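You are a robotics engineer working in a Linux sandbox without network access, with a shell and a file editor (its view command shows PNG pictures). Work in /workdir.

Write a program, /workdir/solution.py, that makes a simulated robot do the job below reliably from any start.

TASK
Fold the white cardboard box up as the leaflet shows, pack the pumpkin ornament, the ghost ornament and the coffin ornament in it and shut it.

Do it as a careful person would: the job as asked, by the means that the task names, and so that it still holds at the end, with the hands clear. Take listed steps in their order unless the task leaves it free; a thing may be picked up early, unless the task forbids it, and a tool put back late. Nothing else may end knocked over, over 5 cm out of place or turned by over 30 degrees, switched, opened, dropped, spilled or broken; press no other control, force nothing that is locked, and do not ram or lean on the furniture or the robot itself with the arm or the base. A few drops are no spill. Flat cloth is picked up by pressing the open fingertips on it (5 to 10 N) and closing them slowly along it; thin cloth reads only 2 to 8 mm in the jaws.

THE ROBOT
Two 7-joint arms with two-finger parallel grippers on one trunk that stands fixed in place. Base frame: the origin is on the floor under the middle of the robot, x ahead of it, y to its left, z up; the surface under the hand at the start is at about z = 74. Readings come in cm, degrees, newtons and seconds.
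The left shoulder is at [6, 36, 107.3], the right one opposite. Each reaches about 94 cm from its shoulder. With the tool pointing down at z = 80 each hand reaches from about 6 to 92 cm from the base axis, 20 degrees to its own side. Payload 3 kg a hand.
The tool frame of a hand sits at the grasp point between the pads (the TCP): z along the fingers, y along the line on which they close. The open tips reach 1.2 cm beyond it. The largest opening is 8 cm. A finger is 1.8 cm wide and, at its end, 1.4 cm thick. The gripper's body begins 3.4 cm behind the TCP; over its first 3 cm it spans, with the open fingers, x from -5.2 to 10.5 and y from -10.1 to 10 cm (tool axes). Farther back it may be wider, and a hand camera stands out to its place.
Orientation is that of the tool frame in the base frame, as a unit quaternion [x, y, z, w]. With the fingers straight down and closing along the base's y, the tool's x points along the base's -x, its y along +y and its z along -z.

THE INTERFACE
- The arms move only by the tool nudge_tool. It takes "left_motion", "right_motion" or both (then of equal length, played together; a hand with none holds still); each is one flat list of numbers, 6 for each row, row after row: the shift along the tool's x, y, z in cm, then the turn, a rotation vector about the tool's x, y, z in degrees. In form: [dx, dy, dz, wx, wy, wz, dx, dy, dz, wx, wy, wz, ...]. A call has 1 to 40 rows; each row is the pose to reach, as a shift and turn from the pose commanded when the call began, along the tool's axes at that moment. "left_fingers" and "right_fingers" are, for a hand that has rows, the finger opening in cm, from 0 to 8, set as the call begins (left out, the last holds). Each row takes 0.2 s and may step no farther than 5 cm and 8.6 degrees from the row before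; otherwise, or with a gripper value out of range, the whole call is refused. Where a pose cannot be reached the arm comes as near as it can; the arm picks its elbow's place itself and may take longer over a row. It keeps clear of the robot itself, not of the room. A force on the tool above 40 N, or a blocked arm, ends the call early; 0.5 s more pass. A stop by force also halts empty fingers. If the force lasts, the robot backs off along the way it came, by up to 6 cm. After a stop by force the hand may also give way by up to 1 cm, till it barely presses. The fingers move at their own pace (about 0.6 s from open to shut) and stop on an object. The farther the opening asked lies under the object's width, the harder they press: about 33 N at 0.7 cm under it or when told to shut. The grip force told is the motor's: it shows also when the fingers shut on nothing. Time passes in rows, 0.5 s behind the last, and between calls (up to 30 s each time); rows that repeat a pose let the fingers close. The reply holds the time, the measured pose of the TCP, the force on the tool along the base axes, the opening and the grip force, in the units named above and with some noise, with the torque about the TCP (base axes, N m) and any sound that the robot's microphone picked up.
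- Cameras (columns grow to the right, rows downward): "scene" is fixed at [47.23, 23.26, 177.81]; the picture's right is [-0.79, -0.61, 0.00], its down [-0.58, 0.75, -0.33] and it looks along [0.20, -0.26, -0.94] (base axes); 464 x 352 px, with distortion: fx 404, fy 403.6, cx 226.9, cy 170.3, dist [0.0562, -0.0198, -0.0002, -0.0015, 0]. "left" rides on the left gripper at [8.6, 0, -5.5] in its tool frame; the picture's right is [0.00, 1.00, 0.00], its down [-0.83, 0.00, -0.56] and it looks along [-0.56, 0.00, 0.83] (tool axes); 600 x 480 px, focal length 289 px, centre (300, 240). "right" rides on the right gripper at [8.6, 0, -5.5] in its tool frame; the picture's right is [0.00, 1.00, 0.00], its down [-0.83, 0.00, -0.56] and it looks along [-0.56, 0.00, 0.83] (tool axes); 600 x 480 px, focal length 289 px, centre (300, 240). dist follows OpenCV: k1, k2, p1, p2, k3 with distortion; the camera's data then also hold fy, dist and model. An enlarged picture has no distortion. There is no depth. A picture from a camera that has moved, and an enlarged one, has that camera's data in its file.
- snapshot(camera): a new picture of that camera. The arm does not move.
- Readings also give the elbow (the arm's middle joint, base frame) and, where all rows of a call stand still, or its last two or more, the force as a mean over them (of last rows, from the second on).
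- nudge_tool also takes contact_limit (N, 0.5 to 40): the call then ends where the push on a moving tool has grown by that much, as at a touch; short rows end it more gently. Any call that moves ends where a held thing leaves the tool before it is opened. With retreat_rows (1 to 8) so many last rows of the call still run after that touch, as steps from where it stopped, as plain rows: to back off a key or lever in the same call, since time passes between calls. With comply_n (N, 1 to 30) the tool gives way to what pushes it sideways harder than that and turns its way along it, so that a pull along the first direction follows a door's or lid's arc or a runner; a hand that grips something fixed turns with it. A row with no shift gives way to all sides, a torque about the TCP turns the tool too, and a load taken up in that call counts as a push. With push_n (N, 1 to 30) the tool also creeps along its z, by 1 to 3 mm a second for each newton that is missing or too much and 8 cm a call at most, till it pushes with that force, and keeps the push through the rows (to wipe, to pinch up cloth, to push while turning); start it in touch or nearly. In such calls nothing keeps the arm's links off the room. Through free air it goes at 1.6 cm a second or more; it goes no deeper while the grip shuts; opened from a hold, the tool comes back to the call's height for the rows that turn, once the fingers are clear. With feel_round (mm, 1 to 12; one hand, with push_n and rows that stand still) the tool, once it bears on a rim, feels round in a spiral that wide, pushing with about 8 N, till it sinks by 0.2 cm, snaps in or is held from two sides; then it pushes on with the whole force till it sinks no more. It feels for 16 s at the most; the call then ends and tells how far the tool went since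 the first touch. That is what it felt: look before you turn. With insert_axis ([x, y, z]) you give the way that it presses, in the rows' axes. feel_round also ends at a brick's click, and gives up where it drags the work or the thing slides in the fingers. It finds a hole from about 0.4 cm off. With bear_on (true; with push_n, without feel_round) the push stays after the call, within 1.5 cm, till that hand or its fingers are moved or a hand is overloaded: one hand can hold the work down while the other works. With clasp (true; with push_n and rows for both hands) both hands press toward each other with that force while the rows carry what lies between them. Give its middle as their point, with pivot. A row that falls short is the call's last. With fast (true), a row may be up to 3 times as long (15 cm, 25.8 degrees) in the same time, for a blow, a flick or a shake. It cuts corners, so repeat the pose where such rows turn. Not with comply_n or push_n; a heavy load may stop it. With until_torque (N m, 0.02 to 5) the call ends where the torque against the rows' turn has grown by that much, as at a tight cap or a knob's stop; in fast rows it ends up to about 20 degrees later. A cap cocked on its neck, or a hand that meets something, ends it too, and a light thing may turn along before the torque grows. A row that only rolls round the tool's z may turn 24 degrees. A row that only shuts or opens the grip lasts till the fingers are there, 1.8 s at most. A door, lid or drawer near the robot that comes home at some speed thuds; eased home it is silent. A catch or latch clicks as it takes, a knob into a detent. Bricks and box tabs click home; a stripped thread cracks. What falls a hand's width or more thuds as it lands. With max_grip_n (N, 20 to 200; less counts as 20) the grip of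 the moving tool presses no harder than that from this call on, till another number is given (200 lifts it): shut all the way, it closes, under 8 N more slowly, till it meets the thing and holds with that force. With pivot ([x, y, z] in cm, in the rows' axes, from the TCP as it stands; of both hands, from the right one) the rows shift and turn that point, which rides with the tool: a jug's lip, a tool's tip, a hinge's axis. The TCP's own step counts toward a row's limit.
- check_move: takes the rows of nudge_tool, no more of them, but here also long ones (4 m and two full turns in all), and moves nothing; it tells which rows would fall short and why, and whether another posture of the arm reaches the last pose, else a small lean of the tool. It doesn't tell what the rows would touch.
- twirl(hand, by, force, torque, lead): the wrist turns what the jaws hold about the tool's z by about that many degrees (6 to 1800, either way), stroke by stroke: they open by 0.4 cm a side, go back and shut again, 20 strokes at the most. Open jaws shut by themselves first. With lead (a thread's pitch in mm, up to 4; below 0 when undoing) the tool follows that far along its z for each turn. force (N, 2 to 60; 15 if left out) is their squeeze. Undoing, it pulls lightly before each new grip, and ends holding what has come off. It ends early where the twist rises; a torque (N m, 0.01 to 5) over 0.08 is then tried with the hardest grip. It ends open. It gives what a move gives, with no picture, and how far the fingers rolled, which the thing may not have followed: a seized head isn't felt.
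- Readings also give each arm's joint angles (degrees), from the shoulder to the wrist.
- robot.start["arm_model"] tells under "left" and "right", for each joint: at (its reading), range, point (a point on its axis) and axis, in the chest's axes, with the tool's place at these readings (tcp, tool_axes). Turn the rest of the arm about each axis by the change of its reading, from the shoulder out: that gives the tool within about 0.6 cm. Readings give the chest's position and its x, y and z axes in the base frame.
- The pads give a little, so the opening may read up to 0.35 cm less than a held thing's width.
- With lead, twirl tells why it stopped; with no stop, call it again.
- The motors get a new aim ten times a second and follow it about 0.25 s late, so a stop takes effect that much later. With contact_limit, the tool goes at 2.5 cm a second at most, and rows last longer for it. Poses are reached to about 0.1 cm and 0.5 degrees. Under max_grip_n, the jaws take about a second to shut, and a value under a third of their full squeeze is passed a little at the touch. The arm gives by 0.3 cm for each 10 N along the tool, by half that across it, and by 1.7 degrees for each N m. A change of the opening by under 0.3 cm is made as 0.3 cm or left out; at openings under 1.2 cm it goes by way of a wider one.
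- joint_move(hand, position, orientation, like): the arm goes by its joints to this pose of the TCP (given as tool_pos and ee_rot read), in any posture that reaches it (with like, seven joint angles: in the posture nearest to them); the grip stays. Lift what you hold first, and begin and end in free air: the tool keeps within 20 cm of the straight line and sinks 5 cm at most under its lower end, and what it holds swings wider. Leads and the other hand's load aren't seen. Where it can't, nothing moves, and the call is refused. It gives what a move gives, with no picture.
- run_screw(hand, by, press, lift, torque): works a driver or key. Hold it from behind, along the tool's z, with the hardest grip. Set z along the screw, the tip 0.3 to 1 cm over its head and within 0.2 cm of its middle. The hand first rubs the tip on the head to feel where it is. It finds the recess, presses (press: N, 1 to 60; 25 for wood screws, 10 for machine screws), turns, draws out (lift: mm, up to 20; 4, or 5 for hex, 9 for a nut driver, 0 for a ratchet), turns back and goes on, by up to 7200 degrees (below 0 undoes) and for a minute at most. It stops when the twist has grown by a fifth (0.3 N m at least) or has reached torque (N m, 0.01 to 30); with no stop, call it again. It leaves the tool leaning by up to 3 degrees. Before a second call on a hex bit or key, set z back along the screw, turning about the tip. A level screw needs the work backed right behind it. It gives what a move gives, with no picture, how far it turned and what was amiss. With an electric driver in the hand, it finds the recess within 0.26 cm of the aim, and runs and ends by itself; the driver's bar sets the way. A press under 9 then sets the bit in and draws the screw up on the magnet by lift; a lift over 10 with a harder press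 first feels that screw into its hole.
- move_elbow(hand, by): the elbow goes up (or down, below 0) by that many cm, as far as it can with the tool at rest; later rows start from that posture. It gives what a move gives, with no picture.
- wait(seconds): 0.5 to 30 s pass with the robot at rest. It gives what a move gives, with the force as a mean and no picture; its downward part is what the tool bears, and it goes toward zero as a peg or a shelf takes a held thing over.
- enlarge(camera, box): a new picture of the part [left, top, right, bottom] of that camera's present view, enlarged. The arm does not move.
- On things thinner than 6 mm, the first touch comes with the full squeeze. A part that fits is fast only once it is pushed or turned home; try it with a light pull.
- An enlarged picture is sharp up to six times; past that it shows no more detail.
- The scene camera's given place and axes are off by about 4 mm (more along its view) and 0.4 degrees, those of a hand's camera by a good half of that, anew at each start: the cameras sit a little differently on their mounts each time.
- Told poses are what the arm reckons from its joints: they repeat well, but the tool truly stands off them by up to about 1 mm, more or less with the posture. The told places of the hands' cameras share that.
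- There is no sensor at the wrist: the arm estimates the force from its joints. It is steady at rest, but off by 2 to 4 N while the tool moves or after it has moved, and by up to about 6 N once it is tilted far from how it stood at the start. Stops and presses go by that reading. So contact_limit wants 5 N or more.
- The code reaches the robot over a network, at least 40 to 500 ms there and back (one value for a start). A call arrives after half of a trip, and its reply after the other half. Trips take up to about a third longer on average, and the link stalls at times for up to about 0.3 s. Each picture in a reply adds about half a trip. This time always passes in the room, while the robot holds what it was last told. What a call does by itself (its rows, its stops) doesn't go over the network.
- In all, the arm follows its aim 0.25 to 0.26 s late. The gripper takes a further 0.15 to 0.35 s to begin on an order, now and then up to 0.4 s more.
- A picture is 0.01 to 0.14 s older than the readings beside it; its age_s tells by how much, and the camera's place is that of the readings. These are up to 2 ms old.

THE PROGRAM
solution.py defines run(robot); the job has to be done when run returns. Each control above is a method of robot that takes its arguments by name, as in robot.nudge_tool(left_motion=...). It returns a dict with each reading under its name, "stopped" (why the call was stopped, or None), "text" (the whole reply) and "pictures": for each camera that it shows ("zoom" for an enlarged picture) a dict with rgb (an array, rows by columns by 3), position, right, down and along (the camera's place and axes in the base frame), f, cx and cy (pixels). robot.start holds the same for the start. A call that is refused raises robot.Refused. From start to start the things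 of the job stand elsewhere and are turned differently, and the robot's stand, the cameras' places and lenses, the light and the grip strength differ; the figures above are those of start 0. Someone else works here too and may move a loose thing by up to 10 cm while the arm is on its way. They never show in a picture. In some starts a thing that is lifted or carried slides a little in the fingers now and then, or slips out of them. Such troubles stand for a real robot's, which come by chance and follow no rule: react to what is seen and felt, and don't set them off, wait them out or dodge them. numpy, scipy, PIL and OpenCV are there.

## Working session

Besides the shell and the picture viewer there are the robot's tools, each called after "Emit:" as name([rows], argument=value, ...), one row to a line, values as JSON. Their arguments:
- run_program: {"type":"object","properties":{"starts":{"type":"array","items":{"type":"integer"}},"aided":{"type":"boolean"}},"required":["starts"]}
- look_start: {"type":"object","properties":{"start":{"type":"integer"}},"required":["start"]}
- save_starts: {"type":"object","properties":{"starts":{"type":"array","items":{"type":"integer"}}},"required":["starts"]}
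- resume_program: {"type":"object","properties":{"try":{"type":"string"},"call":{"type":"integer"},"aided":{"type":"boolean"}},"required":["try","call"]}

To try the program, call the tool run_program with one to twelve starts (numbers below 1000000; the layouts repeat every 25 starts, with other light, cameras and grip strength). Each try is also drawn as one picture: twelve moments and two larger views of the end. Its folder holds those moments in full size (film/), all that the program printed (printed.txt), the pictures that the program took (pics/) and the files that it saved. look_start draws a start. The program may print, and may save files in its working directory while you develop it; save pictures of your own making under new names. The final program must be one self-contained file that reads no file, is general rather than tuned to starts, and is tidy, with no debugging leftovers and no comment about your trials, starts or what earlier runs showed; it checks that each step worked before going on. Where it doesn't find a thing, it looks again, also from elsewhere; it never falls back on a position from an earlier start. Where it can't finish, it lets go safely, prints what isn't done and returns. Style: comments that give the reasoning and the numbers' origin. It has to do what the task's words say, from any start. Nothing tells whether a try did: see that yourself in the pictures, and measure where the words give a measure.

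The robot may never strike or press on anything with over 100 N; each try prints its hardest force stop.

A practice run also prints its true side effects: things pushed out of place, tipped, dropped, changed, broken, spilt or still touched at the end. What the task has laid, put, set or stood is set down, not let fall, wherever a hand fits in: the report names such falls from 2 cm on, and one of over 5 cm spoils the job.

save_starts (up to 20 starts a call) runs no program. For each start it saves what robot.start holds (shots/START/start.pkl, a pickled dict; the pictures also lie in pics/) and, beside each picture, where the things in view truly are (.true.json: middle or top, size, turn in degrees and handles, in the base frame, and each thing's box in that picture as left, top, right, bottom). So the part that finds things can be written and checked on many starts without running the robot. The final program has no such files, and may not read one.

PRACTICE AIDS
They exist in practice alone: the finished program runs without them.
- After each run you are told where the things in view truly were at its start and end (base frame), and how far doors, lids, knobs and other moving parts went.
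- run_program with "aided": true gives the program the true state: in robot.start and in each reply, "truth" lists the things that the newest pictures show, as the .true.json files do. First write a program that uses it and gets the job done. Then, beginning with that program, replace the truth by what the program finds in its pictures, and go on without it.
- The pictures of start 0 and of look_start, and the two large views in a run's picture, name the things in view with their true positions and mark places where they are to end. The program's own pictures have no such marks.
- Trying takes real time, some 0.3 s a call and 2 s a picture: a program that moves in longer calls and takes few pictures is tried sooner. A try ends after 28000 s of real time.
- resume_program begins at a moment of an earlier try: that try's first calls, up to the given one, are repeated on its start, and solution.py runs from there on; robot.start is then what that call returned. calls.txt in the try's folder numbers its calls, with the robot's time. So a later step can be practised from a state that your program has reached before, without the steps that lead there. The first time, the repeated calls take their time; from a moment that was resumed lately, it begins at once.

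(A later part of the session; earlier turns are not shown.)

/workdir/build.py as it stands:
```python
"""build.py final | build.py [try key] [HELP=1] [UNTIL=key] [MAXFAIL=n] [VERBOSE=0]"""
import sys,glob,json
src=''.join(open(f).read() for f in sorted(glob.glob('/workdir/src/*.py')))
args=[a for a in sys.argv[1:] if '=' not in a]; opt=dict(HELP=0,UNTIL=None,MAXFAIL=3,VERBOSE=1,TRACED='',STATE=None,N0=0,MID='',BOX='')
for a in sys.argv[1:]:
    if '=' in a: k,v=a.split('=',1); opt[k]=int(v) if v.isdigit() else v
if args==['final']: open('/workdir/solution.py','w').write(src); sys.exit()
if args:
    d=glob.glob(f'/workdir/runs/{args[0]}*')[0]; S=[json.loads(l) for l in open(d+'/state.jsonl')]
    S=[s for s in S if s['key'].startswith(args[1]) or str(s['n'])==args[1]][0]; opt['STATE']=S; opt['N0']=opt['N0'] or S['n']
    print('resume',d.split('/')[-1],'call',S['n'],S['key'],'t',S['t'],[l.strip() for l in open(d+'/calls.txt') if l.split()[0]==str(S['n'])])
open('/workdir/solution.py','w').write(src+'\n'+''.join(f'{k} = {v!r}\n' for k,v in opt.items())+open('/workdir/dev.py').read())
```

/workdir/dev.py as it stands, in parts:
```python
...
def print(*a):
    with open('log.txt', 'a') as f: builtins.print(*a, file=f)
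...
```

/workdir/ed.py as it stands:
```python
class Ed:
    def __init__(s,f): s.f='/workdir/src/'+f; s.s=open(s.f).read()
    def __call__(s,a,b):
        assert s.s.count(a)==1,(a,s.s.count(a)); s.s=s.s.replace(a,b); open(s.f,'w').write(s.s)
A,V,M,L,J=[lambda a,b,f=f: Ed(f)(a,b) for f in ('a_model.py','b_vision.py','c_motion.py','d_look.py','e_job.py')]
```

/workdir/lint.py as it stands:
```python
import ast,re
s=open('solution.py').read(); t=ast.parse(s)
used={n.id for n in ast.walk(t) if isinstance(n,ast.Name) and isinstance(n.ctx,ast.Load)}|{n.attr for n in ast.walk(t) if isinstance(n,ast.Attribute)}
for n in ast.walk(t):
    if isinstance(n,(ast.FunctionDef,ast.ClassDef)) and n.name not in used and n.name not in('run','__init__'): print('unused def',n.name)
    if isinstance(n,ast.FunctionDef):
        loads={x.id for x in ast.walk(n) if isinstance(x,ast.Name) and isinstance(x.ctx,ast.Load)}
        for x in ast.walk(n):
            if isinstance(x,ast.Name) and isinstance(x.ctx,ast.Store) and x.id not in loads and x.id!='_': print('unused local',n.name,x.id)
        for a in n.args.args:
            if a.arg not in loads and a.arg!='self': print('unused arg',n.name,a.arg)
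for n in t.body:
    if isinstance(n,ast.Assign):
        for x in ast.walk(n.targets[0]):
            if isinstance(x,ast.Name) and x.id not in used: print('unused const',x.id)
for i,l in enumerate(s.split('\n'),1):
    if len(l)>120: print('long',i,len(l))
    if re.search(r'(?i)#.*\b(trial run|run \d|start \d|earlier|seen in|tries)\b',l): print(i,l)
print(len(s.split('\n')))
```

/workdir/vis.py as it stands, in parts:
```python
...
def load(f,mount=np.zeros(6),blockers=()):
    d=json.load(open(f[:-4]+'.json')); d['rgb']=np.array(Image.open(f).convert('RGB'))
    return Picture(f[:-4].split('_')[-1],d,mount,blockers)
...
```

```bash
cd /workdir && python3 - <<'EOF'
import glob,re,json,numpy as np
n=0; moved=0
for f in sorted(glob.glob('runs/0[56]*/log.txt')):
    lay=int(re.search(r'start(\d+)',f)[1])%25
    T=json.load(open(f'shots/{lay}/pics/000_scene.true.json')); T=T if isinstance(T,list) else T.get('things',T)
    T={t['name']:t.get('centre') or t.get('middle') for t in T}
    first={}
    for l in open(f):
        m=re.search(r'\] (ghost|coffin|pumpkin) s\S+ \[.*?\] -?\d+ \[(.*?)\]',l)
        if m: first.setdefault(m[1],[]).append(np.array(m[2].split(','),float))
    for k,v in first.items():
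        if T.get(k+' ornament'):
            n+=1
            d=[np.linalg.norm(p[:2]-T[k+' ornament'][:2]) for p in v[:2]]
            if max(d)>.5: print(f,k,np.round(d,1))
print(n,'ornament approaches')
EOF
grep -l "raise the sides: the box is not" runs/*/log.txt runs/*/printed.txt
```

```text
runs/063_start200/log.txt coffin [11. 11.]
133 ornament approaches
runs/055_start110/log.txt
```

```bash
cd /workdir && python3 - <<'EOF'
from ed import *
J('''            except (Trouble, robot.Refused) as trouble:
''','''            except (Trouble, robot.Refused, ValueError) as trouble:  # the last if a picture gives nothing to fit
''')
EOF
rm -rf src_067; cp -r src src_067; python3 build.py final && python3 lint.py && python3 -c "import solution"; grep -n -i -E "run [0-9]|start [0-9]|truth|debug|trial|open\(" solution.py | head
```

```text
1656
446:        trial, mounts = unpack(values)
447:        frames = trial.frames()
453:        trial, mounts = unpack(values)
457:            views.append(Edges(trial, picture, panels))
470:    trial, mounts = unpack(values)
475:    return trial, share if doubt[:2].max() < 0.3 else 0.0
522:    trials = [shape.folded({name: angle}) for shape in shapes for angle in range(0, 100, 3)]  # none stays bent further
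523:    supports = [edge_support(trial, pictures, name) for trial in trials]
525:    return box if edge_support(box, pictures, name) > enough else trials[np.argmax(supports)]
```

Emit:
run_program(starts=[235,239,240,241,242,245,246,247,250,251,254,263], aided=false)

```text
start 235: the program ran to its end; ended at 1099 s after 561 calls; force stops 0; side effects: none; picture: runs/067_start235/film.png
truly, at the start (base frame, cm): white cardboard box middle [74.2, 13.9, 74.1], turned 156.0 degrees; pumpkin ornament middle [64.1, -22.3, 75.8], turned -95.0 degrees; white cardboard box inside top [74.1, 13.7, 74.3], turned 156.0 degrees; ghost ornament middle [72.7, -23.1, 75.8], turned -95.0 degrees; coffin ornament middle [81.4, -23.8, 75.8], turned -95.0 degrees; white cardboard box right back ear middle [60.6, 8.4, 74.1], turned to 0.0 degrees (shut 90.0, open 0.0); white cardboard box right side middle [65.0, 18.1, 74.1], turned to -0.0 degrees (shut 90.0, open 0.0); white cardboard box right lid wing middle [57.2, -1.5, 74.1], turned to 0.0 degrees (shut 90.0, open 0.0); white cardboard box back wall middle [69.8, 4.2, 74.1], turned to -0.0 degrees (shut 90.0, open 0.0); white cardboard box lid middle [65.6, -5.0, 74.1], turned to 0.0 degrees (shut 90.0, open 0.0); white cardboard box right front ear middle [69.4, 27.8, 74.1], turned to -0.0 degrees (shut 90.0, open 0.0); white cardboard box lid flap middle [61.6, -13.8, 74.1], turned to 0.0 degrees (shut 90.0, open 0.0); white cardboard box front wall middle [78.6, 23.6, 74.1], turned to -0.0 degrees (shut 90.0, open 0.0); ornament board middle [72.7, -23.1, 74.4], turned -95.0 degrees; white cardboard box left back ear middle [79.0, 0.1, 74.1], turned to 0.0 degrees (shut 90.0, open 0.0); pumpkin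 lid middle [78.6, -36.5, 77.7], turned -90.0 degrees
truly, at the end (base frame, cm): white cardboard box middle [61.4, 15.1, 74.1], turned -180.0 degrees; pumpkin ornament middle [64.5, 13.3, 75.2], turned -87.0 degrees; white cardboard box inside top [61.4, 14.9, 74.3], turned -180.0 degrees; ghost ornament middle [58.0, 12.8, 75.2], turned -91.0 degrees; white cardboard box wall top middle [61.4, 23.0, 79.1], turned to 86.3 degrees (shut 90.0, open 0.0); white cardboard box front wall middle [61.4, 23.3, 76.6], turned to 89.4 degrees (shut 90.0, open 0.0); white cardboard box inner wall middle [61.4, 22.6, 76.7], turned to 92.8 degrees (shut 90.0, open 0.0); white cardboard box right side middle [53.8, 15.1, 76.6], turned to 89.4 degrees (shut 90.0, open 0.0); white cardboard box right lid wing middle [54.2, 14.8, 77.0], turned to 89.8 degrees (shut 90.0, open 0.0); white cardboard box lid middle [61.4, 14.5, 78.9], turned to 92.6 degrees (shut 90.0, open 0.0); folded orange t-shirt middle [70.6, 54.6, 77.1], turned -89.0 degrees; folded orange t-shirt middle [71.6, 55.0, 75.0], turned -91.0 degrees
truly, parts that move: white cardboard box right back ear turns from 90 (shut) to 0 (open) degrees: 0 at the start, -11.2 to 158.8 on the way, 89.5 at the end; white cardboard box right side turns from 90 (shut) to 0 (open) degrees: -0 at the start, -0 to 141.5 on the way, 89.4 at the end; white cardboard box right lid wing turns from 90 (shut) to 0 (open) degrees: 0 at the start, 0 to 160.7 on the way, 89.8 at the end; white cardboard box back wall turns from 90 (shut) to 0 (open) degrees: -0 at the start, -0.2 to 90.5 on the way, 88.7 at the end; white cardboard box lid turns from 90 (shut) to 0 (open) degrees: 0 at the start, -0.8 to 92.6 on the way, 92.6 at the end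; white cardboard box right front ear turns from 90 (shut) to 0 (open) degrees: -0 at the start, -10.9 to 158.7 on the way, 89.6 at the end; white cardboard box lid flap turns from 90 (shut) to 0 (open) degrees: 0 at the start, 0 to 108.5 on the way, 87.3 at the end; white cardboard box front wall turns from 90 (shut) to 0 (open) degrees: -0 at the start, -0 to 90.6 on the way, 89.4 at the end
The box is folded, packed and shut.

start 239: the program ran to its end; ended at 1338 s after 615 calls; force stops 0; side effects: none; picture: runs/067_start239/film.png
truly, at the start (base frame, cm): white cardboard box middle [65.5, 20.1, 74.1], turned 170.0 degrees; pumpkin ornament middle [63.8, -20.9, 75.8], turned -84.0 degrees; white cardboard box inside top [65.5, 19.9, 74.3], turned 170.0 degrees; ghost ornament middle [72.4, -20.0, 75.8], turned -84.0 degrees; coffin ornament middle [81.1, -19.1, 75.8], turned -84.0 degrees; white cardboard box lid flap middle [60.0, -9.8, 74.1], turned to 0.0 degrees (shut 90.0, open 0.0); white cardboard box front wall middle [67.5, 30.6, 74.1], turned to -0.0 degrees (shut 90.0, open 0.0); white cardboard box right side middle [55.6, 21.9, 74.1], turned to -0.0 degrees (shut 90.0, open 0.0); white cardboard box wall top middle [68.0, 33.3, 74.1], turned to -0.0 degrees (shut 90.0, open 0.0); white cardboard box right front ear middle [57.5, 32.5, 74.1], turned to -0.0 degrees (shut 90.0, open 0.0); white cardboard box inner wall middle [68.5, 36.0, 74.1], turned to 0.0 degrees (shut 90.0, open 0.0); white cardboard box left side middle [75.5, 18.3, 74.1], turned to -0.0 degrees (shut 90.0, open 0.0); white cardboard box left front ear middle [77.4, 28.8, 74.1], turned to -0.0 degrees (shut 90.0, open 0.0); ornament board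 middle [72.4, -20.0, 74.4], turned -84.0 degrees; white cardboard box back wall middle [63.6, 9.7, 74.1], turned to -0.0 degrees (shut 90.0, open 0.0); white cardboard box right lid wing middle [52.8, 1.1, 74.1], turned to 0.0 degrees (shut 90.0, open 0.0)
truly, at the end (base frame, cm): white cardboard box middle [59.0, 17.7, 74.1], turned 180.0 degrees; pumpkin ornament middle [62.1, 15.7, 75.2], turned -92.0 degrees; white cardboard box inside top [59.0, 17.5, 74.3], turned 180.0 degrees; ghost ornament middle [55.7, 15.3, 75.2], turned -92.0 degrees; white cardboard box wall top middle [59.0, 25.5, 79.1], turned to 88.4 degrees (shut 90.0, open 0.0); white cardboard box front wall middle [59.0, 25.9, 76.6], turned to 89.4 degrees (shut 90.0, open 0.0); white cardboard box right side middle [51.4, 17.7, 76.6], turned to 89.5 degrees (shut 90.0, open 0.0); white cardboard box right lid wing middle [51.8, 17.3, 76.9], turned to 89.8 degrees (shut 90.0, open 0.0); white cardboard box lid middle [59.0, 17.0, 78.8], turned to 94.0 degrees (shut 90.0, open 0.0); folded orange t-shirt middle [70.6, 54.6, 77.1], turned -89.0 degrees; white cardboard box right back ear middle [54.1, 9.9, 76.6], turned to 89.5 degrees (shut 90.0, open 0.0); folded orange t-shirt middle [71.6, 55.0, 75.0], turned -91.0 degrees; white cardboard box left side middle [66.7, 17.7, 76.6], turned to 89.5 degrees (shut 90.0, open 0.0); white cardboard box back wall middle [59.0, 9.4, 76.6], turned to 87.5 degrees (shut 90.0, open 0.0)
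truly, parts that move: white cardboard box lid flap turns from 90 (shut) to 0 (open) degrees: 0 at the start, 0 to 110.6 on the way, 85.7 at the end; white cardboard box front wall turns from 90 (shut) to 0 (open) degrees: -0 at the start, -0 to 90.6 on the way, 89.4 at the end; white cardboard box right side turns from 90 (shut) to 0 (open) degrees: -0 at the start, -0 to 142.8 on the way, 89.5 at the end; white cardboard box wall top turns from 90 (shut) to 0 (open) degrees: -0 at the start, -0 to 97.8 on the way, 88.4 at the end; white cardboard box right front ear turns from 90 (shut) to 0 (open) degrees: -0 at the start, -13.8 to 160.3 on the way, 89.6 at the end; white cardboard box inner wall turns from 90 (shut) to 0 (open) degrees: 0 at the start, 0 to 108.8 on the way, 90.8 at the end; white cardboard box left side turns from 90 (shut) to 0 (open) degrees: -0 at the start, -0 to 141.9 on the way, 89.5 at the end; white cardboard box left front ear turns from 90 (shut) to 0 (open) degrees: -0 at the start, -11.8 to 156.3 on the way, 89.6 at the end
Trying to pack the ghost: the fingers did not get the ghost
The box is folded, packed and shut.

start 240: the program ran to its end; ended at 1160 s after 618 calls; force stops 0; side effects: none; picture: runs/067_start240/film.png
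truly, at the start (base frame, cm): white cardboard box middle [65.0, 12.5, 74.1], turned 157.0 degrees; pumpkin ornament middle [60.4, -24.2, 75.8], turned -86.0 degrees; white cardboard box inside top [64.9, 12.4, 74.3], turned 157.0 degrees; ghost ornament middle [69.0, -23.6, 75.8], turned -86.0 degrees; coffin ornament middle [77.8, -23.0, 75.8], turned -86.0 degrees; white cardboard box right back ear middle [51.5, 6.9, 74.1], turned to 0.0 degrees (shut 90.0, open 0.0); white cardboard box right side middle [55.7, 16.6, 74.1], turned to -0.0 degrees (shut 90.0, open 0.0); white cardboard box back wall middle [60.7, 2.8, 74.1], turned to -0.0 degrees (shut 90.0, open 0.0); white cardboard box right lid wing middle [48.2, -3.2, 74.1], turned to 0.0 degrees (shut 90.0, open 0.0); white cardboard box lid middle [56.7, -6.5, 74.1], turned to -0.0 degrees (shut 90.0, open 0.0); white cardboard box right front ear middle [60.0, 26.4, 74.1], turned to -0.0 degrees (shut 90.0, open 0.0); white cardboard box left back ear middle [70.0, -1.2, 74.1], turned to 0.0 degrees (shut 90.0, open 0.0); white cardboard box front wall middle [69.2, 22.3, 74.1], turned to -0.0 degrees (shut 90.0, open 0.0); white cardboard box left side middle [74.2, 8.5, 74.1], turned to -0.0 degrees (shut 90.0, open 0.0); white cardboard box left lid wing middle [64.9, -10.4, 74.1], turned to 0.0 degrees (shut 90.0, open 0.0); white cardboard box wall top middle [70.3, 24.8, 74.1], turned to -0.0 degrees (shut 90.0, open 0.0)
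truly, at the end (base frame, cm): white cardboard box middle [62.1, 14.2, 74.1], turned -180.0 degrees; pumpkin ornament middle [65.2, 12.2, 75.2], turned -86.0 degrees; white cardboard box inside top [62.1, 14.0, 74.3], turned -180.0 degrees; ghost ornament middle [58.6, 11.8, 75.2], turned -90.0 degrees; white cardboard box wall top middle [62.1, 22.1, 79.1], turned to 88.8 degrees (shut 90.0, open 0.0); white cardboard box front wall middle [62.1, 22.4, 76.6], turned to 89.4 degrees (shut 90.0, open 0.0); white cardboard box inner wall middle [62.1, 21.7, 76.6], turned to 90.4 degrees (shut 90.0, open 0.0); white cardboard box lid flap middle [62.1, 21.2, 76.6], turned to 85.6 degrees (shut 90.0, open 0.0); white cardboard box right side middle [54.4, 14.2, 76.6], turned to 89.5 degrees (shut 90.0, open 0.0); white cardboard box right lid wing middle [54.9, 13.8, 76.9], turned to 90.2 degrees (shut 90.0, open 0.0); folded orange t-shirt middle [70.6, 54.6, 77.1], turned -89.0 degrees; white cardboard box lid middle [62.1, 13.5, 78.8], turned to 94.1 degrees (shut 90.0, open 0.0); folded orange t-shirt middle [71.6, 55.0, 75.0], turned -91.0 degrees; ornament board middle [69.0, -23.6, 74.4], turned -86.0 degrees
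truly, parts that move: white cardboard box right back ear turns from 90 (shut) to 0 (open) degrees: 0 at the start, -13.6 to 155.8 on the way, 89.5 at the end; white cardboard box right side turns from 90 (shut) to 0 (open) degrees: -0 at the start, -0 to 142.6 on the way, 89.5 at the end; white cardboard box back wall turns from 90 (shut) to 0 (open) degrees: -0 at the start, -0.7 to 90.5 on the way, 87.5 at the end; white cardboard box right lid wing turns from 90 (shut) to 0 (open) degrees: 0 at the start, 0 to 164.3 on the way, 90.2 at the end; white cardboard box lid turns from 90 (shut) to 0 (open) degrees: -0 at the start, -0.6 to 94.1 on the way, 94.1 at the end; white cardboard box right front ear turns from 90 (shut) to 0 (open) degrees: -0 at the start, -13.3 to 157.7 on the way, 89.6 at the end; white cardboard box left back ear turns from 90 (shut) to 0 (open) degrees: 0 at the start, -7.6 to 158.4 on the way, 89.5 at the end; white cardboard box front wall turns from 90 (shut) to 0 (open) degrees: -0 at the start, -0 to 90.6 on the way, 89.4 at the end
Trying to pack the coffin: the fingers did not get the coffin
The box is folded, packed and shut.

start 241: the program ran to its end; ended at 1266 s after 551 calls; force stops 0; side effects: none; picture: runs/067_start241/film.png
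truly, at the start (base frame, cm): white cardboard box middle [68.6, 11.3, 74.1], turned 147.0 degrees; pumpkin ornament middle [81.3, -22.3, 75.8], turned 97.0 degrees; white cardboard box inside top [68.5, 11.2, 74.3], turned 147.0 degrees; ghost ornament middle [72.8, -23.3, 75.8], turned 97.0 degrees; coffin ornament middle [64.0, -24.3, 75.8], turned 97.0 degrees; white cardboard box lid flap middle [52.1, -14.1, 74.1], turned to 0.0 degrees (shut 90.0, open 0.0); white cardboard box right front ear middle [66.0, 25.8, 74.1], turned to -0.0 degrees (shut 90.0, open 0.0); white cardboard box left lid wing middle [64.8, -11.3, 74.1], turned to 0.0 degrees (shut 90.0, open 0.0); ornament board middle [72.8, -23.3, 74.4], turned 97.0 degrees; white cardboard box lid middle [57.3, -6.1, 74.1], turned to -0.0 degrees (shut 90.0, open 0.0); white cardboard box right side middle [60.2, 16.8, 74.1], turned to -0.0 degrees (shut 90.0, open 0.0); white cardboard box front wall middle [74.4, 20.2, 74.1], turned to -0.0 degrees (shut 90.0, open 0.0); white cardboard box wall top middle [76.0, 22.5, 74.1], turned to -0.0 degrees (shut 90.0, open 0.0); white cardboard box inner wall middle [77.5, 24.9, 74.1], turned to 0.0 degrees (shut 90.0, open 0.0); pumpkin lid middle [78.6, -36.5, 77.7], turned -90.0 degrees; white cardboard box right lid wing middle [49.5, -1.4, 74.1], turned to 0.0 degrees (shut 90.0, open 0.0)
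truly, at the end (base frame, cm): white cardboard box middle [62.3, 14.1, 74.1], turned -180.0 degrees; pumpkin ornament middle [65.6, 12.4, 75.2], turned 89.0 degrees; white cardboard box inside top [62.3, 14.0, 74.3], turned -180.0 degrees; ghost ornament middle [59.2, 11.9, 75.2], turned 89.0 degrees; white cardboard box wall top middle [62.3, 22.0, 79.1], turned to 88.8 degrees (shut 90.0, open 0.0); white cardboard box front wall middle [62.3, 22.3, 76.6], turned to 89.4 degrees (shut 90.0, open 0.0); white cardboard box inner wall middle [62.3, 21.6, 76.6], turned to 90.4 degrees (shut 90.0, open 0.0); white cardboard box right side middle [54.7, 14.1, 76.6], turned to 89.5 degrees (shut 90.0, open 0.0); white cardboard box right lid wing middle [55.1, 13.6, 76.9], turned to 89.9 degrees (shut 90.0, open 0.0); folded orange t-shirt middle [70.6, 54.6, 77.1], turned -89.0 degrees; white cardboard box lid middle [62.3, 13.4, 78.8], turned to 94.3 degrees (shut 90.0, open 0.0); folded orange t-shirt middle [71.6, 55.0, 75.0], turned -91.0 degrees
truly, parts that move: white cardboard box lid flap turns from 90 (shut) to 0 (open) degrees: 0 at the start, 0 to 112.2 on the way, 85.5 at the end; white cardboard box right front ear turns from 90 (shut) to 0 (open) degrees: -0 at the start, -17.2 to 157.4 on the way, 89.6 at the end; white cardboard box left lid wing turns from 90 (shut) to 0 (open) degrees: 0 at the start, 0 to 166.7 on the way, 96 at the end; white cardboard box lid turns from 90 (shut) to 0 (open) degrees: -0 at the start, -0.7 to 94.3 on the way, 94.3 at the end; white cardboard box right side turns from 90 (shut) to 0 (open) degrees: -0 at the start, -0 to 144 on the way, 89.5 at the end; white cardboard box front wall turns from 90 (shut) to 0 (open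) degrees: -0 at the start, -0 to 90.6 on the way, 89.4 at the end; white cardboard box wall top turns from 90 (shut) to 0 (open) degrees: -0 at the start, -0 to 97 on the way, 88.8 at the end; white cardboard box inner wall turns from 90 (shut) to 0 (open) degrees: 0 at the start, 0 to 105.9 on the way, 90.4 at the end
The box is folded, packed and shut.

start 242: the program ran to its end; ended at 1059 s after 564 calls; force stops 0; side effects: none; picture: runs/067_start242/film.png
truly, at the start (base frame, cm): white cardboard box middle [64.8, 13.9, 74.1], turned -149.0 degrees; pumpkin ornament middle [78.5, -32.6, 75.8], turned 77.0 degrees; white cardboard box inside top [64.9, 13.7, 74.3], turned -149.0 degrees; ghost ornament middle [70.1, -30.7, 75.8], turned 77.0 degrees; coffin ornament middle [61.6, -28.7, 75.8], turned 77.0 degrees; white cardboard box right front ear middle [50.5, 17.8, 74.1], turned to -0.0 degrees (shut 90.0, open 0.0); white cardboard box front wall middle [59.2, 22.9, 74.1], turned to -0.0 degrees (shut 90.0, open 0.0); white cardboard box right side middle [56.1, 8.6, 74.1], turned to -0.0 degrees (shut 90.0, open 0.0); white cardboard box wall top middle [57.8, 25.3, 74.1], turned to -0.0 degrees (shut 90.0, open 0.0); white cardboard box inner wall middle [56.3, 27.7, 74.1], turned to 0.0 degrees (shut 90.0, open 0.0); ornament board middle [70.1, -30.7, 74.4], turned 77.0 degrees; white cardboard box left front ear middle [67.8, 28.3, 74.1], turned to -0.0 degrees (shut 90.0, open 0.0); white cardboard box right back ear middle [61.7, -0.4, 74.1], turned to 0.0 degrees (shut 90.0, open 0.0); white cardboard box left side middle [73.4, 19.2, 74.1], turned to -0.0 degrees (shut 90.0, open 0.0); white cardboard box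 back wall middle [70.3, 4.8, 74.1], turned to -0.0 degrees (shut 90.0, open 0.0); pumpkin lid middle [78.6, -46.5, 77.7], turned -90.0 degrees
truly, at the end (base frame, cm): white cardboard box middle [63.5, 9.1, 74.1], turned -180.0 degrees; pumpkin ornament middle [67.1, 7.2, 75.2], turned 91.0 degrees; white cardboard box inside top [63.5, 8.9, 74.3], turned -180.0 degrees; ghost ornament middle [60.1, 6.6, 75.2], turned 89.0 degrees; folded orange t-shirt middle [70.6, 44.6, 77.1], turned -89.0 degrees; white cardboard box wall top middle [63.5, 17.0, 79.1], turned to 86.1 degrees (shut 90.0, open 0.0); folded orange t-shirt middle [71.6, 45.0, 75.0], turned -91.0 degrees; white cardboard box front wall middle [63.5, 17.3, 76.6], turned to 89.4 degrees (shut 90.0, open 0.0); ornament board middle [70.2, -30.7, 74.4], turned 77.0 degrees; white cardboard box inner wall middle [63.5, 16.6, 76.7], turned to 93.1 degrees (shut 90.0, open 0.0); white cardboard box right side middle [55.8, 9.1, 76.6], turned to 89.6 degrees (shut 90.0, open 0.0); white cardboard box right lid wing middle [56.3, 8.7, 76.9], turned to 89.7 degrees (shut 90.0, open 0.0)
truly, parts that move: white cardboard box right front ear turns from 90 (shut) to 0 (open) degrees: -0 at the start, -16.5 to 159.5 on the way, 89.6 at the end; white cardboard box front wall turns from 90 (shut) to 0 (open) degrees: -0 at the start, -0 to 90.6 on the way, 89.4 at the end; white cardboard box right side turns from 90 (shut) to 0 (open) degrees: -0 at the start, -0 to 143.8 on the way, 89.6 at the end; white cardboard box wall top turns from 90 (shut) to 0 (open) degrees: -0 at the start, -0 to 89.1 on the way, 86.1 at the end; white cardboard box inner wall turns from 90 (shut) to 0 (open) degrees: 0 at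 the start, 0 to 107.1 on the way, 93.1 at the end; white cardboard box left front ear turns from 90 (shut) to 0 (open) degrees: -0 at the start, -12.2 to 158.3 on the way, 89.6 at the end; white cardboard box right back ear turns from 90 (shut) to 0 (open) degrees: 0 at the start, -16.9 to 158.1 on the way, 89.4 at the end; white cardboard box left side turns from 90 (shut) to 0 (open) degrees: -0 at the start, -0 to 142.1 on the way, 89.6 at the end
The box is folded, packed and shut.

start 245: the program ran to its end; ended at 1182 s after 550 calls; force stops 0; side effects: none; picture: runs/067_start245/film.png
truly, at the start (base frame, cm): white cardboard box middle [68.1, 6.1, 74.1], turned 43.0 degrees; pumpkin ornament middle [78.6, -20.7, 75.8], turned 91.0 degrees; white cardboard box inside top [68.0, 6.2, 74.3], turned 43.0 degrees; ghost ornament middle [70.0, -20.9, 75.8], turned 91.0 degrees; coffin ornament middle [61.2, -21.0, 75.8], turned 91.0 degrees; white cardboard box back wall middle [60.8, 13.8, 74.1], turned to -0.0 degrees (shut 90.0, open 0.0); white cardboard box lid middle [53.9, 21.2, 74.1], turned to -0.0 degrees (shut 90.0, open 0.0); white cardboard box right back ear middle [68.2, 20.7, 74.1], turned to 0.0 degrees (shut 90.0, open 0.0); white cardboard box right lid wing middle [60.3, 27.6, 74.1], turned to 0.0 degrees (shut 90.0, open 0.0); white cardboard box left back ear middle [53.5, 6.9, 74.1], turned to 0.0 degrees (shut 90.0, open 0.0); white cardboard box left lid wing middle [47.1, 15.2, 74.1], turned to 0.0 degrees (shut 90.0, open 0.0); white cardboard box lid flap middle [47.3, 28.2, 74.1], turned to -0.0 degrees (shut 90.0, open 0.0); white cardboard box right side middle [75.5, 13.0, 74.1], turned to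 -0.0 degrees (shut 90.0, open 0.0); white cardboard box left side middle [60.7, -0.9, 74.1], turned to 0.0 degrees (shut 90.0, open 0.0); ornament board middle [70.0, -20.9, 74.4], turned 91.0 degrees; pumpkin lid middle [78.6, -36.5, 77.7], turned -90.0 degrees
truly, at the end (base frame, cm): white cardboard box inside top [63.4, -3.1, 74.3], turned 1.0 degrees; folded orange t-shirt middle [70.6, 54.6, 77.1], turned -89.0 degrees; folded orange t-shirt middle [71.6, 55.0, 75.0], turned -91.0 degrees; white cardboard box wall top middle [63.5, -11.2, 79.1], turned to 89.3 degrees (shut 90.0, open 0.0)
truly, parts that move: white cardboard box back wall turns from 90 (shut) to 0 (open) degrees: -0 at the start, -0.1 to 90.5 on the way, 87.5 at the end; white cardboard box lid turns from 90 (shut) to 0 (open) degrees: -0 at the start, -0.4 to 94 on the way, 94 at the end; white cardboard box right back ear turns from 90 (shut) to 0 (open) degrees: 0 at the start, -11.5 to 157.8 on the way, 89.5 at the end; white cardboard box right lid wing turns from 90 (shut) to 0 (open) degrees: 0 at the start, 0 to 163.4 on the way, 93.8 at the end; white cardboard box left back ear turns from 90 (shut) to 0 (open) degrees: 0 at the start, -7.1 to 158 on the way, 89.5 at the end; white cardboard box left lid wing turns from 90 (shut) to 0 (open) degrees: 0 at the start, 0 to 161.7 on the way, 90.2 at the end; white cardboard box lid flap turns from 90 (shut) to 0 (open) degrees: -0 at the start, -0 to 111.2 on the way, 85.7 at the end; white cardboard box right side turns from 90 (shut) to 0 (open) degrees: -0 at the start, -0 to 141.6 on the way, 89.5 at the end
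The box is folded, packed and shut.

start 246: the program ran to its end; ended at 1291 s after 571 calls; force stops 0; side effects: none; picture: runs/067_start246/film.png
truly, at the start (base frame, cm): white cardboard box middle [62.7, 15.2, 74.1], turned 159.0 degrees; pumpkin ornament middle [58.3, -27.6, 75.8], turned -72.0 degrees; white cardboard box inside top [62.6, 15.0, 74.3], turned 159.0 degrees; ghost ornament middle [66.5, -24.9, 75.8], turned -72.0 degrees; coffin ornament middle [74.9, -22.2, 75.8], turned -72.0 degrees; ornament board middle [66.5, -24.9, 74.4], turned -72.0 degrees; pumpkin lid middle [78.6, -41.5, 77.7], turned -90.0 degrees; white cardboard box lid flap middle [51.9, -13.2, 74.1], turned to 0.0 degrees (shut 90.0, open 0.0); white cardboard box right side middle [53.2, 18.7, 74.1], turned to -0.0 degrees (shut 90.0, open 0.0); white cardboard box left lid wing middle [63.7, -7.7, 74.1], turned to 0.0 degrees (shut 90.0, open 0.0); plywood bat middle [85.8, -41.5, 77.6], turned -90.0 degrees; white cardboard box right front ear middle [57.0, 28.8, 74.1], turned to -0.0 degrees (shut 90.0, open 0.0); white cardboard box right back ear middle [49.5, 8.9, 74.1], turned to 0.0 degrees (shut 90.0, open 0.0); white cardboard box front wall middle [66.4, 25.1, 74.1], turned to -0.0 degrees (shut 90.0, open 0.0); white cardboard box lid middle [55.3, -4.2, 74.1], turned to -0.0 degrees (shut 90.0, open 0.0); white cardboard box back wall middle [58.9, 5.2, 74.1], turned to -0.0 degrees (shut 90.0, open 0.0)
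truly, at the end (base frame, cm): white cardboard box middle [61.2, 15.5, 74.1], turned -180.0 degrees; pumpkin ornament middle [64.2, 13.7, 75.2], turned -91.0 degrees; white cardboard box inside top [61.2, 15.3, 74.3], turned -180.0 degrees; ghost ornament middle [57.7, 13.1, 75.2], turned -88.0 degrees; white cardboard box wall top middle [61.2, 23.3, 79.1], turned to 86.3 degrees (shut 90.0, open 0.0); white cardboard box front wall middle [61.2, 23.7, 76.6], turned to 89.4 degrees (shut 90.0, open 0.0); white cardboard box inner wall middle [61.2, 23.0, 76.7], turned to 92.8 degrees (shut 90.0, open 0.0); white cardboard box right side middle [53.5, 15.5, 76.6], turned to 89.6 degrees (shut 90.0, open 0.0); white cardboard box right lid wing middle [54.0, 15.0, 76.9], turned to 90.0 degrees (shut 90.0, open 0.0); folded orange t-shirt middle [70.6, 49.5, 77.1], turned -89.0 degrees; white cardboard box lid middle [61.2, 14.8, 78.8], turned to 94.5 degrees (shut 90.0, open 0.0); ornament board middle [66.5, -24.9, 74.4], turned -72.0 degrees; folded orange t-shirt middle [71.6, 49.9, 75.0], turned -91.0 degrees; white cardboard box right back ear middle [56.3, 7.6, 76.6], turned to 89.6 degrees (shut 90.0, open 0.0)
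truly, parts that move: white cardboard box lid flap turns from 90 (shut) to 0 (open) degrees: 0 at the start, 0 to 110.7 on the way, 85.2 at the end; white cardboard box right side turns from 90 (shut) to 0 (open) degrees: -0 at the start, -0.1 to 143.7 on the way, 89.6 at the end; white cardboard box left lid wing turns from 90 (shut) to 0 (open) degrees: 0 at the start, 0 to 160 on the way, 93.7 at the end; white cardboard box right front ear turns from 90 (shut) to 0 (open) degrees: -0 at the start, -16.4 to 158.7 on the way, 89.6 at the end; white cardboard box right back ear turns from 90 (shut) to 0 (open) degrees: 0 at the start, -16.7 to 158.1 on the way, 89.6 at the end; white cardboard box front wall turns from 90 (shut) to 0 (open) degrees: -0 at the start, -0 to 90.6 on the way, 89.4 at the end; white cardboard box lid turns from 90 (shut) to 0 (open) degrees: -0 at the start, -0.6 to 94.5 on the way, 94.5 at the end; white cardboard box back wall turns from 90 (shut) to 0 (open) degrees: -0 at the start, -0.4 to 90.5 on the way, 87.6 at the end
The box is folded, packed and shut.

start 247: the program ran to its end; ended at 1045 s after 549 calls; force stops 0; side effects: none; picture: runs/067_start247/film.png
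truly, at the start (base frame, cm): white cardboard box middle [71.0, 11.6, 74.1], turned 18.0 degrees; pumpkin ornament middle [64.0, -24.3, 75.8], turned -68.0 degrees; white cardboard box inside top [70.9, 11.8, 74.3], turned 18.0 degrees; ghost ornament middle [72.0, -21.2, 75.8], turned -68.0 degrees; coffin ornament middle [80.2, -17.9, 75.8], turned -68.0 degrees; white cardboard box left back ear middle [58.0, 18.4, 74.1], turned to 0.0 degrees (shut 90.0, open 0.0); white cardboard box back wall middle [67.6, 21.7, 74.1], turned to -0.0 degrees (shut 90.0, open 0.0); white cardboard box left lid wing middle [55.7, 28.7, 74.1], turned to 0.0 degrees (shut 90.0, open 0.0); white cardboard box lid middle [64.4, 31.3, 74.1], turned to 0.0 degrees (shut 90.0, open 0.0); white cardboard box left side middle [61.4, 8.4, 74.1], turned to -0.0 degrees (shut 90.0, open 0.0); ornament board middle [72.0, -21.2, 74.4], turned -68.0 degrees; white cardboard box right back ear middle [77.2, 24.8, 74.1], turned to 0.0 degrees (shut 90.0, open 0.0); white cardboard box right lid wing middle [72.9, 34.5, 74.1], turned to 0.0 degrees (shut 90.0, open 0.0); white cardboard box lid flap middle [61.3, 40.4, 74.1], turned to 0.0 degrees (shut 90.0, open 0.0); pumpkin lid middle [78.6, -36.5, 77.7], turned -90.0 degrees; white cardboard box right side middle [80.6, 14.8, 74.1], turned to -0.0 degrees (shut 90.0, open 0.0)
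truly, at the end (base frame, cm): white cardboard box inside top [63.7, -2.3, 74.3], turned 0.0 degrees; folded orange t-shirt middle [70.6, 54.6, 77.1], turned -89.0 degrees; folded orange t-shirt middle [71.6, 55.0, 75.0], turned -91.0 degrees
truly, parts that move: white cardboard box left back ear turns from 90 (shut) to 0 (open) degrees: 0 at the start, -14.4 to 159.6 on the way, 89.5 at the end; white cardboard box back wall turns from 90 (shut) to 0 (open) degrees: -0 at the start, -0.3 to 90.5 on the way, 87.5 at the end; white cardboard box left lid wing turns from 90 (shut) to 0 (open) degrees: 0 at the start, 0 to 163.2 on the way, 89.6 at the end; white cardboard box lid turns from 90 (shut) to 0 (open) degrees: 0 at the start, -0.7 to 93.9 on the way, 93.9 at the end; white cardboard box left side turns from 90 (shut) to 0 (open) degrees: -0 at the start, -0 to 143 on the way, 89.5 at the end; white cardboard box right back ear turns from 90 (shut) to 0 (open) degrees: 0 at the start, -10.8 to 156.2 on the way, 89.4 at the end; white cardboard box right lid wing turns from 90 (shut) to 0 (open) degrees: 0 at the start, 0 to 163 on the way, 94 at the end; white cardboard box lid flap turns from 90 (shut) to 0 (open) degrees: 0 at the start, 0 to 110.5 on the way, 85.9 at the end
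The box is folded, packed and shut.

start 250: the program ran to its end; ended at 1231 s after 573 calls; force stops 0; side effects: none; picture: runs/067_start250/film.png
truly, at the start (base frame, cm): white cardboard box middle [75.0, 21.7, 74.1], turned 157.0 degrees; pumpkin ornament middle [61.0, -20.5, 75.8], turned -94.0 degrees; white cardboard box inside top [74.9, 21.6, 74.3], turned 157.0 degrees; ghost ornament middle [69.5, -21.1, 75.8], turned -94.0 degrees; coffin ornament middle [78.3, -21.7, 75.8], turned -94.0 degrees; ornament board middle [69.5, -21.1, 74.4], turned -94.0 degrees; white cardboard box right side middle [65.7, 25.7, 74.1], turned to -0.0 degrees (shut 90.0, open 0.0); pumpkin lid middle [78.6, -36.5, 77.7], turned -90.0 degrees; white cardboard box right front ear middle [70.0, 35.6, 74.1], turned to -0.0 degrees (shut 90.0, open 0.0); white cardboard box lid flap middle [63.0, -6.2, 74.1], turned to 0.0 degrees (shut 90.0, open 0.0); white cardboard box right back ear middle [61.5, 16.0, 74.1], turned to 0.0 degrees (shut 90.0, open 0.0); white cardboard box front wall middle [79.2, 31.5, 74.1], turned to -0.0 degrees (shut 90.0, open 0.0); white cardboard box back wall middle [70.8, 12.0, 74.1], turned to -0.0 degrees (shut 90.0, open 0.0); white cardboard box wall top middle [80.3, 34.0, 74.1], turned to -0.0 degrees (shut 90.0, open 0.0); white cardboard box inner wall middle [81.4, 36.6, 74.1], turned to 0.0 degrees (shut 90.0, open 0.0); plywood bat middle [85.8, -36.5, 77.6], turned -90.0 degrees
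truly, at the end (base frame, cm): white cardboard box middle [60.0, 16.6, 74.1], turned 180.0 degrees; pumpkin ornament middle [63.0, 14.7, 75.2], turned -94.0 degrees; white cardboard box inside top [60.0, 16.5, 74.3], turned 180.0 degrees; ghost ornament middle [56.5, 14.2, 75.2], turned -89.0 degrees; white cardboard box wall top middle [60.0, 24.5, 79.1], turned to 86.4 degrees (shut 90.0, open 0.0); white cardboard box front wall middle [60.0, 24.8, 76.6], turned to 89.4 degrees (shut 90.0, open 0.0); white cardboard box inner wall middle [60.0, 24.1, 76.7], turned to 92.7 degrees (shut 90.0, open 0.0); white cardboard box right side middle [52.3, 16.7, 76.6], turned to 89.4 degrees (shut 90.0, open 0.0); white cardboard box lid middle [60.0, 16.0, 78.8], turned to 93.0 degrees (shut 90.0, open 0.0); folded orange t-shirt middle [70.6, 54.6, 77.1], turned -89.0 degrees; white cardboard box right back ear middle [55.1, 8.8, 76.6], turned to 89.5 degrees (shut 90.0, open 0.0); folded orange t-shirt middle [71.6, 55.0, 75.0], turned -91.0 degrees
truly, parts that move: white cardboard box right side turns from 90 (shut) to 0 (open) degrees: -0 at the start, -0 to 143.6 on the way, 89.4 at the end; white cardboard box right front ear turns from 90 (shut) to 0 (open) degrees: -0 at the start, -16.2 to 158.2 on the way, 89.6 at the end; white cardboard box lid flap turns from 90 (shut) to 0 (open) degrees: 0 at the start, 0 to 111.1 on the way, 87 at the end; white cardboard box right back ear turns from 90 (shut) to 0 (open) degrees: 0 at the start, -16.6 to 159.6 on the way, 89.5 at the end; white cardboard box front wall turns from 90 (shut) to 0 (open) degrees: -0 at the start, -0 to 90.6 on the way, 89.4 at the end; white cardboard box back wall turns from 90 (shut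) to 0 (open) degrees: -0 at the start, -0.5 to 90.5 on the way, 88.9 at the end; white cardboard box wall top turns from 90 (shut) to 0 (open) degrees: -0 at the start, -0 to 89.4 on the way, 86.4 at the end; white cardboard box inner wall turns from 90 (shut) to 0 (open) degrees: 0 at the start, 0 to 110.2 on the way, 92.7 at the end
The box is folded, packed and shut.

start 251: the program ran to its end; ended at 1164 s after 638 calls; force stops 0; side effects: none; picture: runs/067_start251/film.png
truly, at the start (base frame, cm): white cardboard box middle [73.7, 24.6, 74.1], turned 161.0 degrees; pumpkin ornament middle [60.8, -23.4, 75.8], turned -72.0 degrees; white cardboard box inside top [73.7, 24.4, 74.3], turned 161.0 degrees; ghost ornament middle [69.0, -20.7, 75.8], turned -72.0 degrees; coffin ornament middle [77.4, -18.0, 75.8], turned -72.0 degrees; white cardboard box right back ear middle [60.7, 17.8, 74.1], turned to 0.0 degrees (shut 90.0, open 0.0); white cardboard box right side middle [64.1, 27.9, 74.1], turned to -0.0 degrees (shut 90.0, open 0.0); white cardboard box right lid wing middle [58.3, 7.6, 74.1], turned to 0.0 degrees (shut 90.0, open 0.0); ornament board middle [69.0, -20.7, 74.4], turned -72.0 degrees; white cardboard box back wall middle [70.3, 14.5, 74.1], turned to -0.0 degrees (shut 90.0, open 0.0); white cardboard box right front ear middle [67.7, 38.0, 74.1], turned to -0.0 degrees (shut 90.0, open 0.0); white cardboard box lid flap middle [63.8, -4.1, 74.1], turned to 0.0 degrees (shut 90.0, open 0.0); white cardboard box lid middle [67.0, 5.0, 74.1], turned to 0.0 degrees (shut 90.0, open 0.0); pumpkin lid middle [78.6, -36.5, 77.7], turned -90.0 degrees; white cardboard box front wall middle [77.2, 34.6, 74.1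], turned to -0.0 degrees (shut 90.0, open 0.0); white cardboard box wall top middle [78.1, 37.2, 74.1], turned to -0.0 degrees (shut 90.0, open 0.0)
truly, at the end (base frame, cm): white cardboard box middle [58.9, 18.4, 74.1], turned -180.0 degrees; pumpkin ornament middle [62.0, 16.5, 75.2], turned -92.0 degrees; white cardboard box inside top [58.9, 18.3, 74.3], turned -180.0 degrees; ghost ornament middle [55.5, 16.2, 75.2], turned -90.0 degrees; white cardboard box wall top middle [58.9, 26.3, 79.1], turned to 88.4 degrees (shut 90.0, open 0.0); white cardboard box front wall middle [58.9, 26.6, 76.6], turned to 89.4 degrees (shut 90.0, open 0.0); white cardboard box inner wall middle [58.9, 25.9, 76.6], turned to 90.7 degrees (shut 90.0, open 0.0); white cardboard box right side middle [51.3, 18.4, 76.6], turned to 89.5 degrees (shut 90.0, open 0.0); white cardboard box right lid wing middle [51.7, 18.0, 76.9], turned to 89.7 degrees (shut 90.0, open 0.0); white cardboard box lid middle [58.9, 17.7, 78.8], turned to 94.2 degrees (shut 90.0, open 0.0); white cardboard box right back ear middle [54.0, 10.6, 76.6], turned to 89.6 degrees (shut 90.0, open 0.0); folded orange t-shirt middle [70.6, 54.6, 77.1], turned -89.0 degrees; white cardboard box left side middle [66.6, 18.4, 76.6], turned to 89.5 degrees (shut 90.0, open 0.0); folded orange t-shirt middle [71.6, 55.0, 75.0], turned -91.0 degrees; white cardboard box back wall middle [58.9, 10.2, 76.6], turned to 87.6 degrees (shut 90.0, open 0.0)
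truly, parts that move: white cardboard box right back ear turns from 90 (shut) to 0 (open) degrees: 0 at the start, -14.1 to 157.8 on the way, 89.6 at the end; white cardboard box right side turns from 90 (shut) to 0 (open) degrees: -0 at the start, -0 to 142.8 on the way, 89.5 at the end; white cardboard box right lid wing turns from 90 (shut) to 0 (open) degrees: 0 at the start, 0 to 160.8 on the way, 89.7 at the end; white cardboard box back wall turns from 90 (shut) to 0 (open) degrees: -0 at the start, -0.2 to 90.5 on the way, 87.6 at the end; white cardboard box right front ear turns from 90 (shut) to 0 (open) degrees: -0 at the start, -13.8 to 158.8 on the way, 89.6 at the end; white cardboard box lid flap turns from 90 (shut) to 0 (open) degrees: 0 at the start, 0 to 108.2 on the way, 85.5 at the end; white cardboard box lid turns from 90 (shut) to 0 (open) degrees: 0 at the start, -0.7 to 94.2 on the way, 94.2 at the end; white cardboard box front wall turns from 90 (shut) to 0 (open) degrees: -0 at the start, -0 to 90.6 on the way, 89.4 at the end
Trying to pack the ghost: stopped in row 5 (right hand): the held thing left the tool; the commanded pose is now the measured one
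The box is folded, packed and shut.

start 254: the program ran to its end; ended at 1092 s after 572 calls; force stops 0; side effects: none; picture: runs/067_start254/film.png
truly, at the start (base frame, cm): white cardboard box middle [71.7, 18.3, 74.1], turned 173.0 degrees; pumpkin ornament middle [60.1, -21.8, 75.8], turned -80.0 degrees; white cardboard box inside top [71.6, 18.1, 74.3], turned 173.0 degrees; ghost ornament middle [68.6, -20.4, 75.8], turned -80.0 degrees; coffin ornament middle [77.2, -19.0, 75.8], turned -80.0 degrees; white cardboard box right side middle [61.6, 19.5, 74.1], turned to -0.0 degrees (shut 90.0, open 0.0); white cardboard box right back ear middle [60.4, 9.0, 74.1], turned to 0.0 degrees (shut 90.0, open 0.0); ornament board middle [68.6, -20.4, 74.4], turned -80.0 degrees; white cardboard box right front ear middle [62.9, 30.2, 74.1], turned to -0.0 degrees (shut 90.0, open 0.0); white cardboard box back wall middle [70.4, 7.7, 74.1], turned to -0.0 degrees (shut 90.0, open 0.0); white cardboard box right lid wing middle [60.1, -1.5, 74.1], turned to 0.0 degrees (shut 90.0, open 0.0); white cardboard box lid flap middle [68.0, -11.9, 74.1], turned to 0.0 degrees (shut 90.0, open 0.0); white cardboard box front wall middle [72.9, 28.8, 74.1], turned to -0.0 degrees (shut 90.0, open 0.0); white cardboard box lid middle [69.2, -2.3, 74.1], turned to 0.0 degrees (shut 90.0, open 0.0); white cardboard box wall top middle [73.3, 31.6, 74.1], turned to -0.0 degrees (shut 90.0, open 0.0); pumpkin lid middle [78.6, -36.5, 77.7], turned -90.0 degrees
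truly, at the end (base frame, cm): white cardboard box middle [58.9, 18.2, 74.1], turned 180.0 degrees; pumpkin ornament middle [62.0, 16.3, 75.2], turned -89.0 degrees; white cardboard box inside top [58.9, 18.0, 74.3], turned 180.0 degrees; ghost ornament middle [55.6, 15.7, 75.2], turned -88.0 degrees; white cardboard box wall top middle [58.9, 26.1, 79.1], turned to 86.6 degrees (shut 90.0, open 0.0); white cardboard box front wall middle [58.9, 26.4, 76.6], turned to 89.4 degrees (shut 90.0, open 0.0); white cardboard box inner wall middle [58.9, 25.7, 76.7], turned to 92.6 degrees (shut 90.0, open 0.0); white cardboard box right side middle [51.2, 18.2, 76.6], turned to 89.5 degrees (shut 90.0, open 0.0); white cardboard box right lid wing middle [51.7, 17.8, 76.9], turned to 89.4 degrees (shut 90.0, open 0.0); white cardboard box lid middle [58.9, 17.5, 78.8], turned to 94.1 degrees (shut 90.0, open 0.0); folded orange t-shirt middle [70.6, 54.6, 77.1], turned -89.0 degrees; white cardboard box right back ear middle [53.9, 10.4, 76.6], turned to 89.6 degrees (shut 90.0, open 0.0); white cardboard box left side middle [66.6, 18.2, 76.6], turned to 89.5 degrees (shut 90.0, open 0.0); folded orange t-shirt middle [71.6, 55.0, 75.0], turned -91.0 degrees; white cardboard box back wall middle [58.9, 9.9, 76.6], turned to 87.6 degrees (shut 90.0, open 0.0); ornament board middle [68.5, -20.4, 74.4], turned -80.0 degrees
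truly, parts that move: white cardboard box right side turns from 90 (shut) to 0 (open) degrees: -0 at the start, -0 to 142.5 on the way, 89.5 at the end; white cardboard box right back ear turns from 90 (shut) to 0 (open) degrees: 0 at the start, -13.4 to 158.3 on the way, 89.6 at the end; white cardboard box right front ear turns from 90 (shut) to 0 (open) degrees: -0 at the start, -13.1 to 157.9 on the way, 89.6 at the end; white cardboard box back wall turns from 90 (shut) to 0 (open) degrees: -0 at the start, -0.6 to 90.5 on the way, 87.6 at the end; white cardboard box right lid wing turns from 90 (shut) to 0 (open) degrees: 0 at the start, 0 to 162 on the way, 89.4 at the end; white cardboard box lid flap turns from 90 (shut) to 0 (open) degrees: 0 at the start, 0 to 110.7 on the way, 85.7 at the end; white cardboard box front wall turns from 90 (shut) to 0 (open) degrees: -0 at the start, -0 to 90.6 on the way, 89.4 at the end; white cardboard box lid turns from 90 (shut) to 0 (open) degrees: 0 at the start, -0.8 to 94.1 on the way, 94.1 at the end
The box is folded, packed and shut.

start 263: the program ran to its end; ended at 1283 s after 546 calls; force stops 0; side effects: none; picture: runs/067_start263/film.png
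truly, at the start (base frame, cm): white cardboard box middle [71.7, 7.2, 74.1], turned 0.0 degrees; pumpkin ornament middle [60.6, -19.1, 75.8], turned -83.0 degrees; white cardboard box inside top [71.7, 7.4, 74.3], turned 0.0 degrees; ghost ornament middle [69.2, -18.1, 75.8], turned -83.0 degrees; coffin ornament middle [77.9, -17.0, 75.8], turned -83.0 degrees; white cardboard box left lid wing middle [62.4, 28.2, 74.1], turned to 0.0 degrees (shut 90.0, open 0.0); white cardboard box left back ear middle [61.5, 17.7, 74.1], turned to 0.0 degrees (shut 90.0, open 0.0); ornament board middle [69.2, -18.1, 74.4], turned -83.0 degrees; white cardboard box lid middle [71.5, 27.9, 74.1], turned to 0.0 degrees (shut 90.0, open 0.0); white cardboard box back wall middle [71.6, 17.8, 74.1], turned to -0.0 degrees (shut 90.0, open 0.0); white cardboard box lid flap middle [71.4, 37.6, 74.1], turned to 0.0 degrees (shut 90.0, open 0.0); pumpkin lid middle [78.6, -36.5, 77.7], turned -90.0 degrees; white cardboard box left side middle [61.6, 7.1, 74.1], turned to -0.0 degrees (shut 90.0, open 0.0); white cardboard box right lid wing middle [80.6, 28.3, 74.1], turned to 0.0 degrees (shut 90.0, open 0.0); white cardboard box inner wall middle [71.8, -9.0, 74.1], turned to 0.0 degrees (shut 90.0, open 0.0); white cardboard box left front ear middle [61.7, -3.6, 74.1], turned to -0.0 degrees (shut 90.0, open 0.0)
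truly, at the end (base frame, cm): white cardboard box middle [63.6, -0.2, 74.1], turned 1.0 degrees; white cardboard box inside top [63.6, 0.0, 74.3], turned 1.0 degrees; folded orange t-shirt middle [70.6, 54.5, 77.1], turned -89.0 degrees; folded orange t-shirt middle [71.6, 54.9, 75.0], turned -91.0 degrees
truly, parts that move: white cardboard box left lid wing turns from 90 (shut) to 0 (open) degrees: 0 at the start, 0 to 161.7 on the way, 89.8 at the end; white cardboard box left back ear turns from 90 (shut) to 0 (open) degrees: 0 at the start, -15.5 to 158.4 on the way, 89.5 at the end; white cardboard box lid turns from 90 (shut) to 0 (open) degrees: 0 at the start, -0.6 to 94.2 on the way, 94.2 at the end; white cardboard box back wall turns from 90 (shut) to 0 (open) degrees: -0 at the start, -0.2 to 90.5 on the way, 87.6 at the end; white cardboard box lid flap turns from 90 (shut) to 0 (open) degrees: 0 at the start, 0 to 111.3 on the way, 85.6 at the end; white cardboard box left side turns from 90 (shut) to 0 (open) degrees: -0 at the start, -0 to 143.4 on the way, 89.5 at the end; white cardboard box right lid wing turns from 90 (shut) to 0 (open) degrees: 0 at the start, 0 to 164.2 on the way, 95 at the end; white cardboard box inner wall turns from 90 (shut) to 0 (open) degrees: 0 at the start, 0 to 105.8 on the way, 87.1 at the end
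The box is folded, packed and shut.
```

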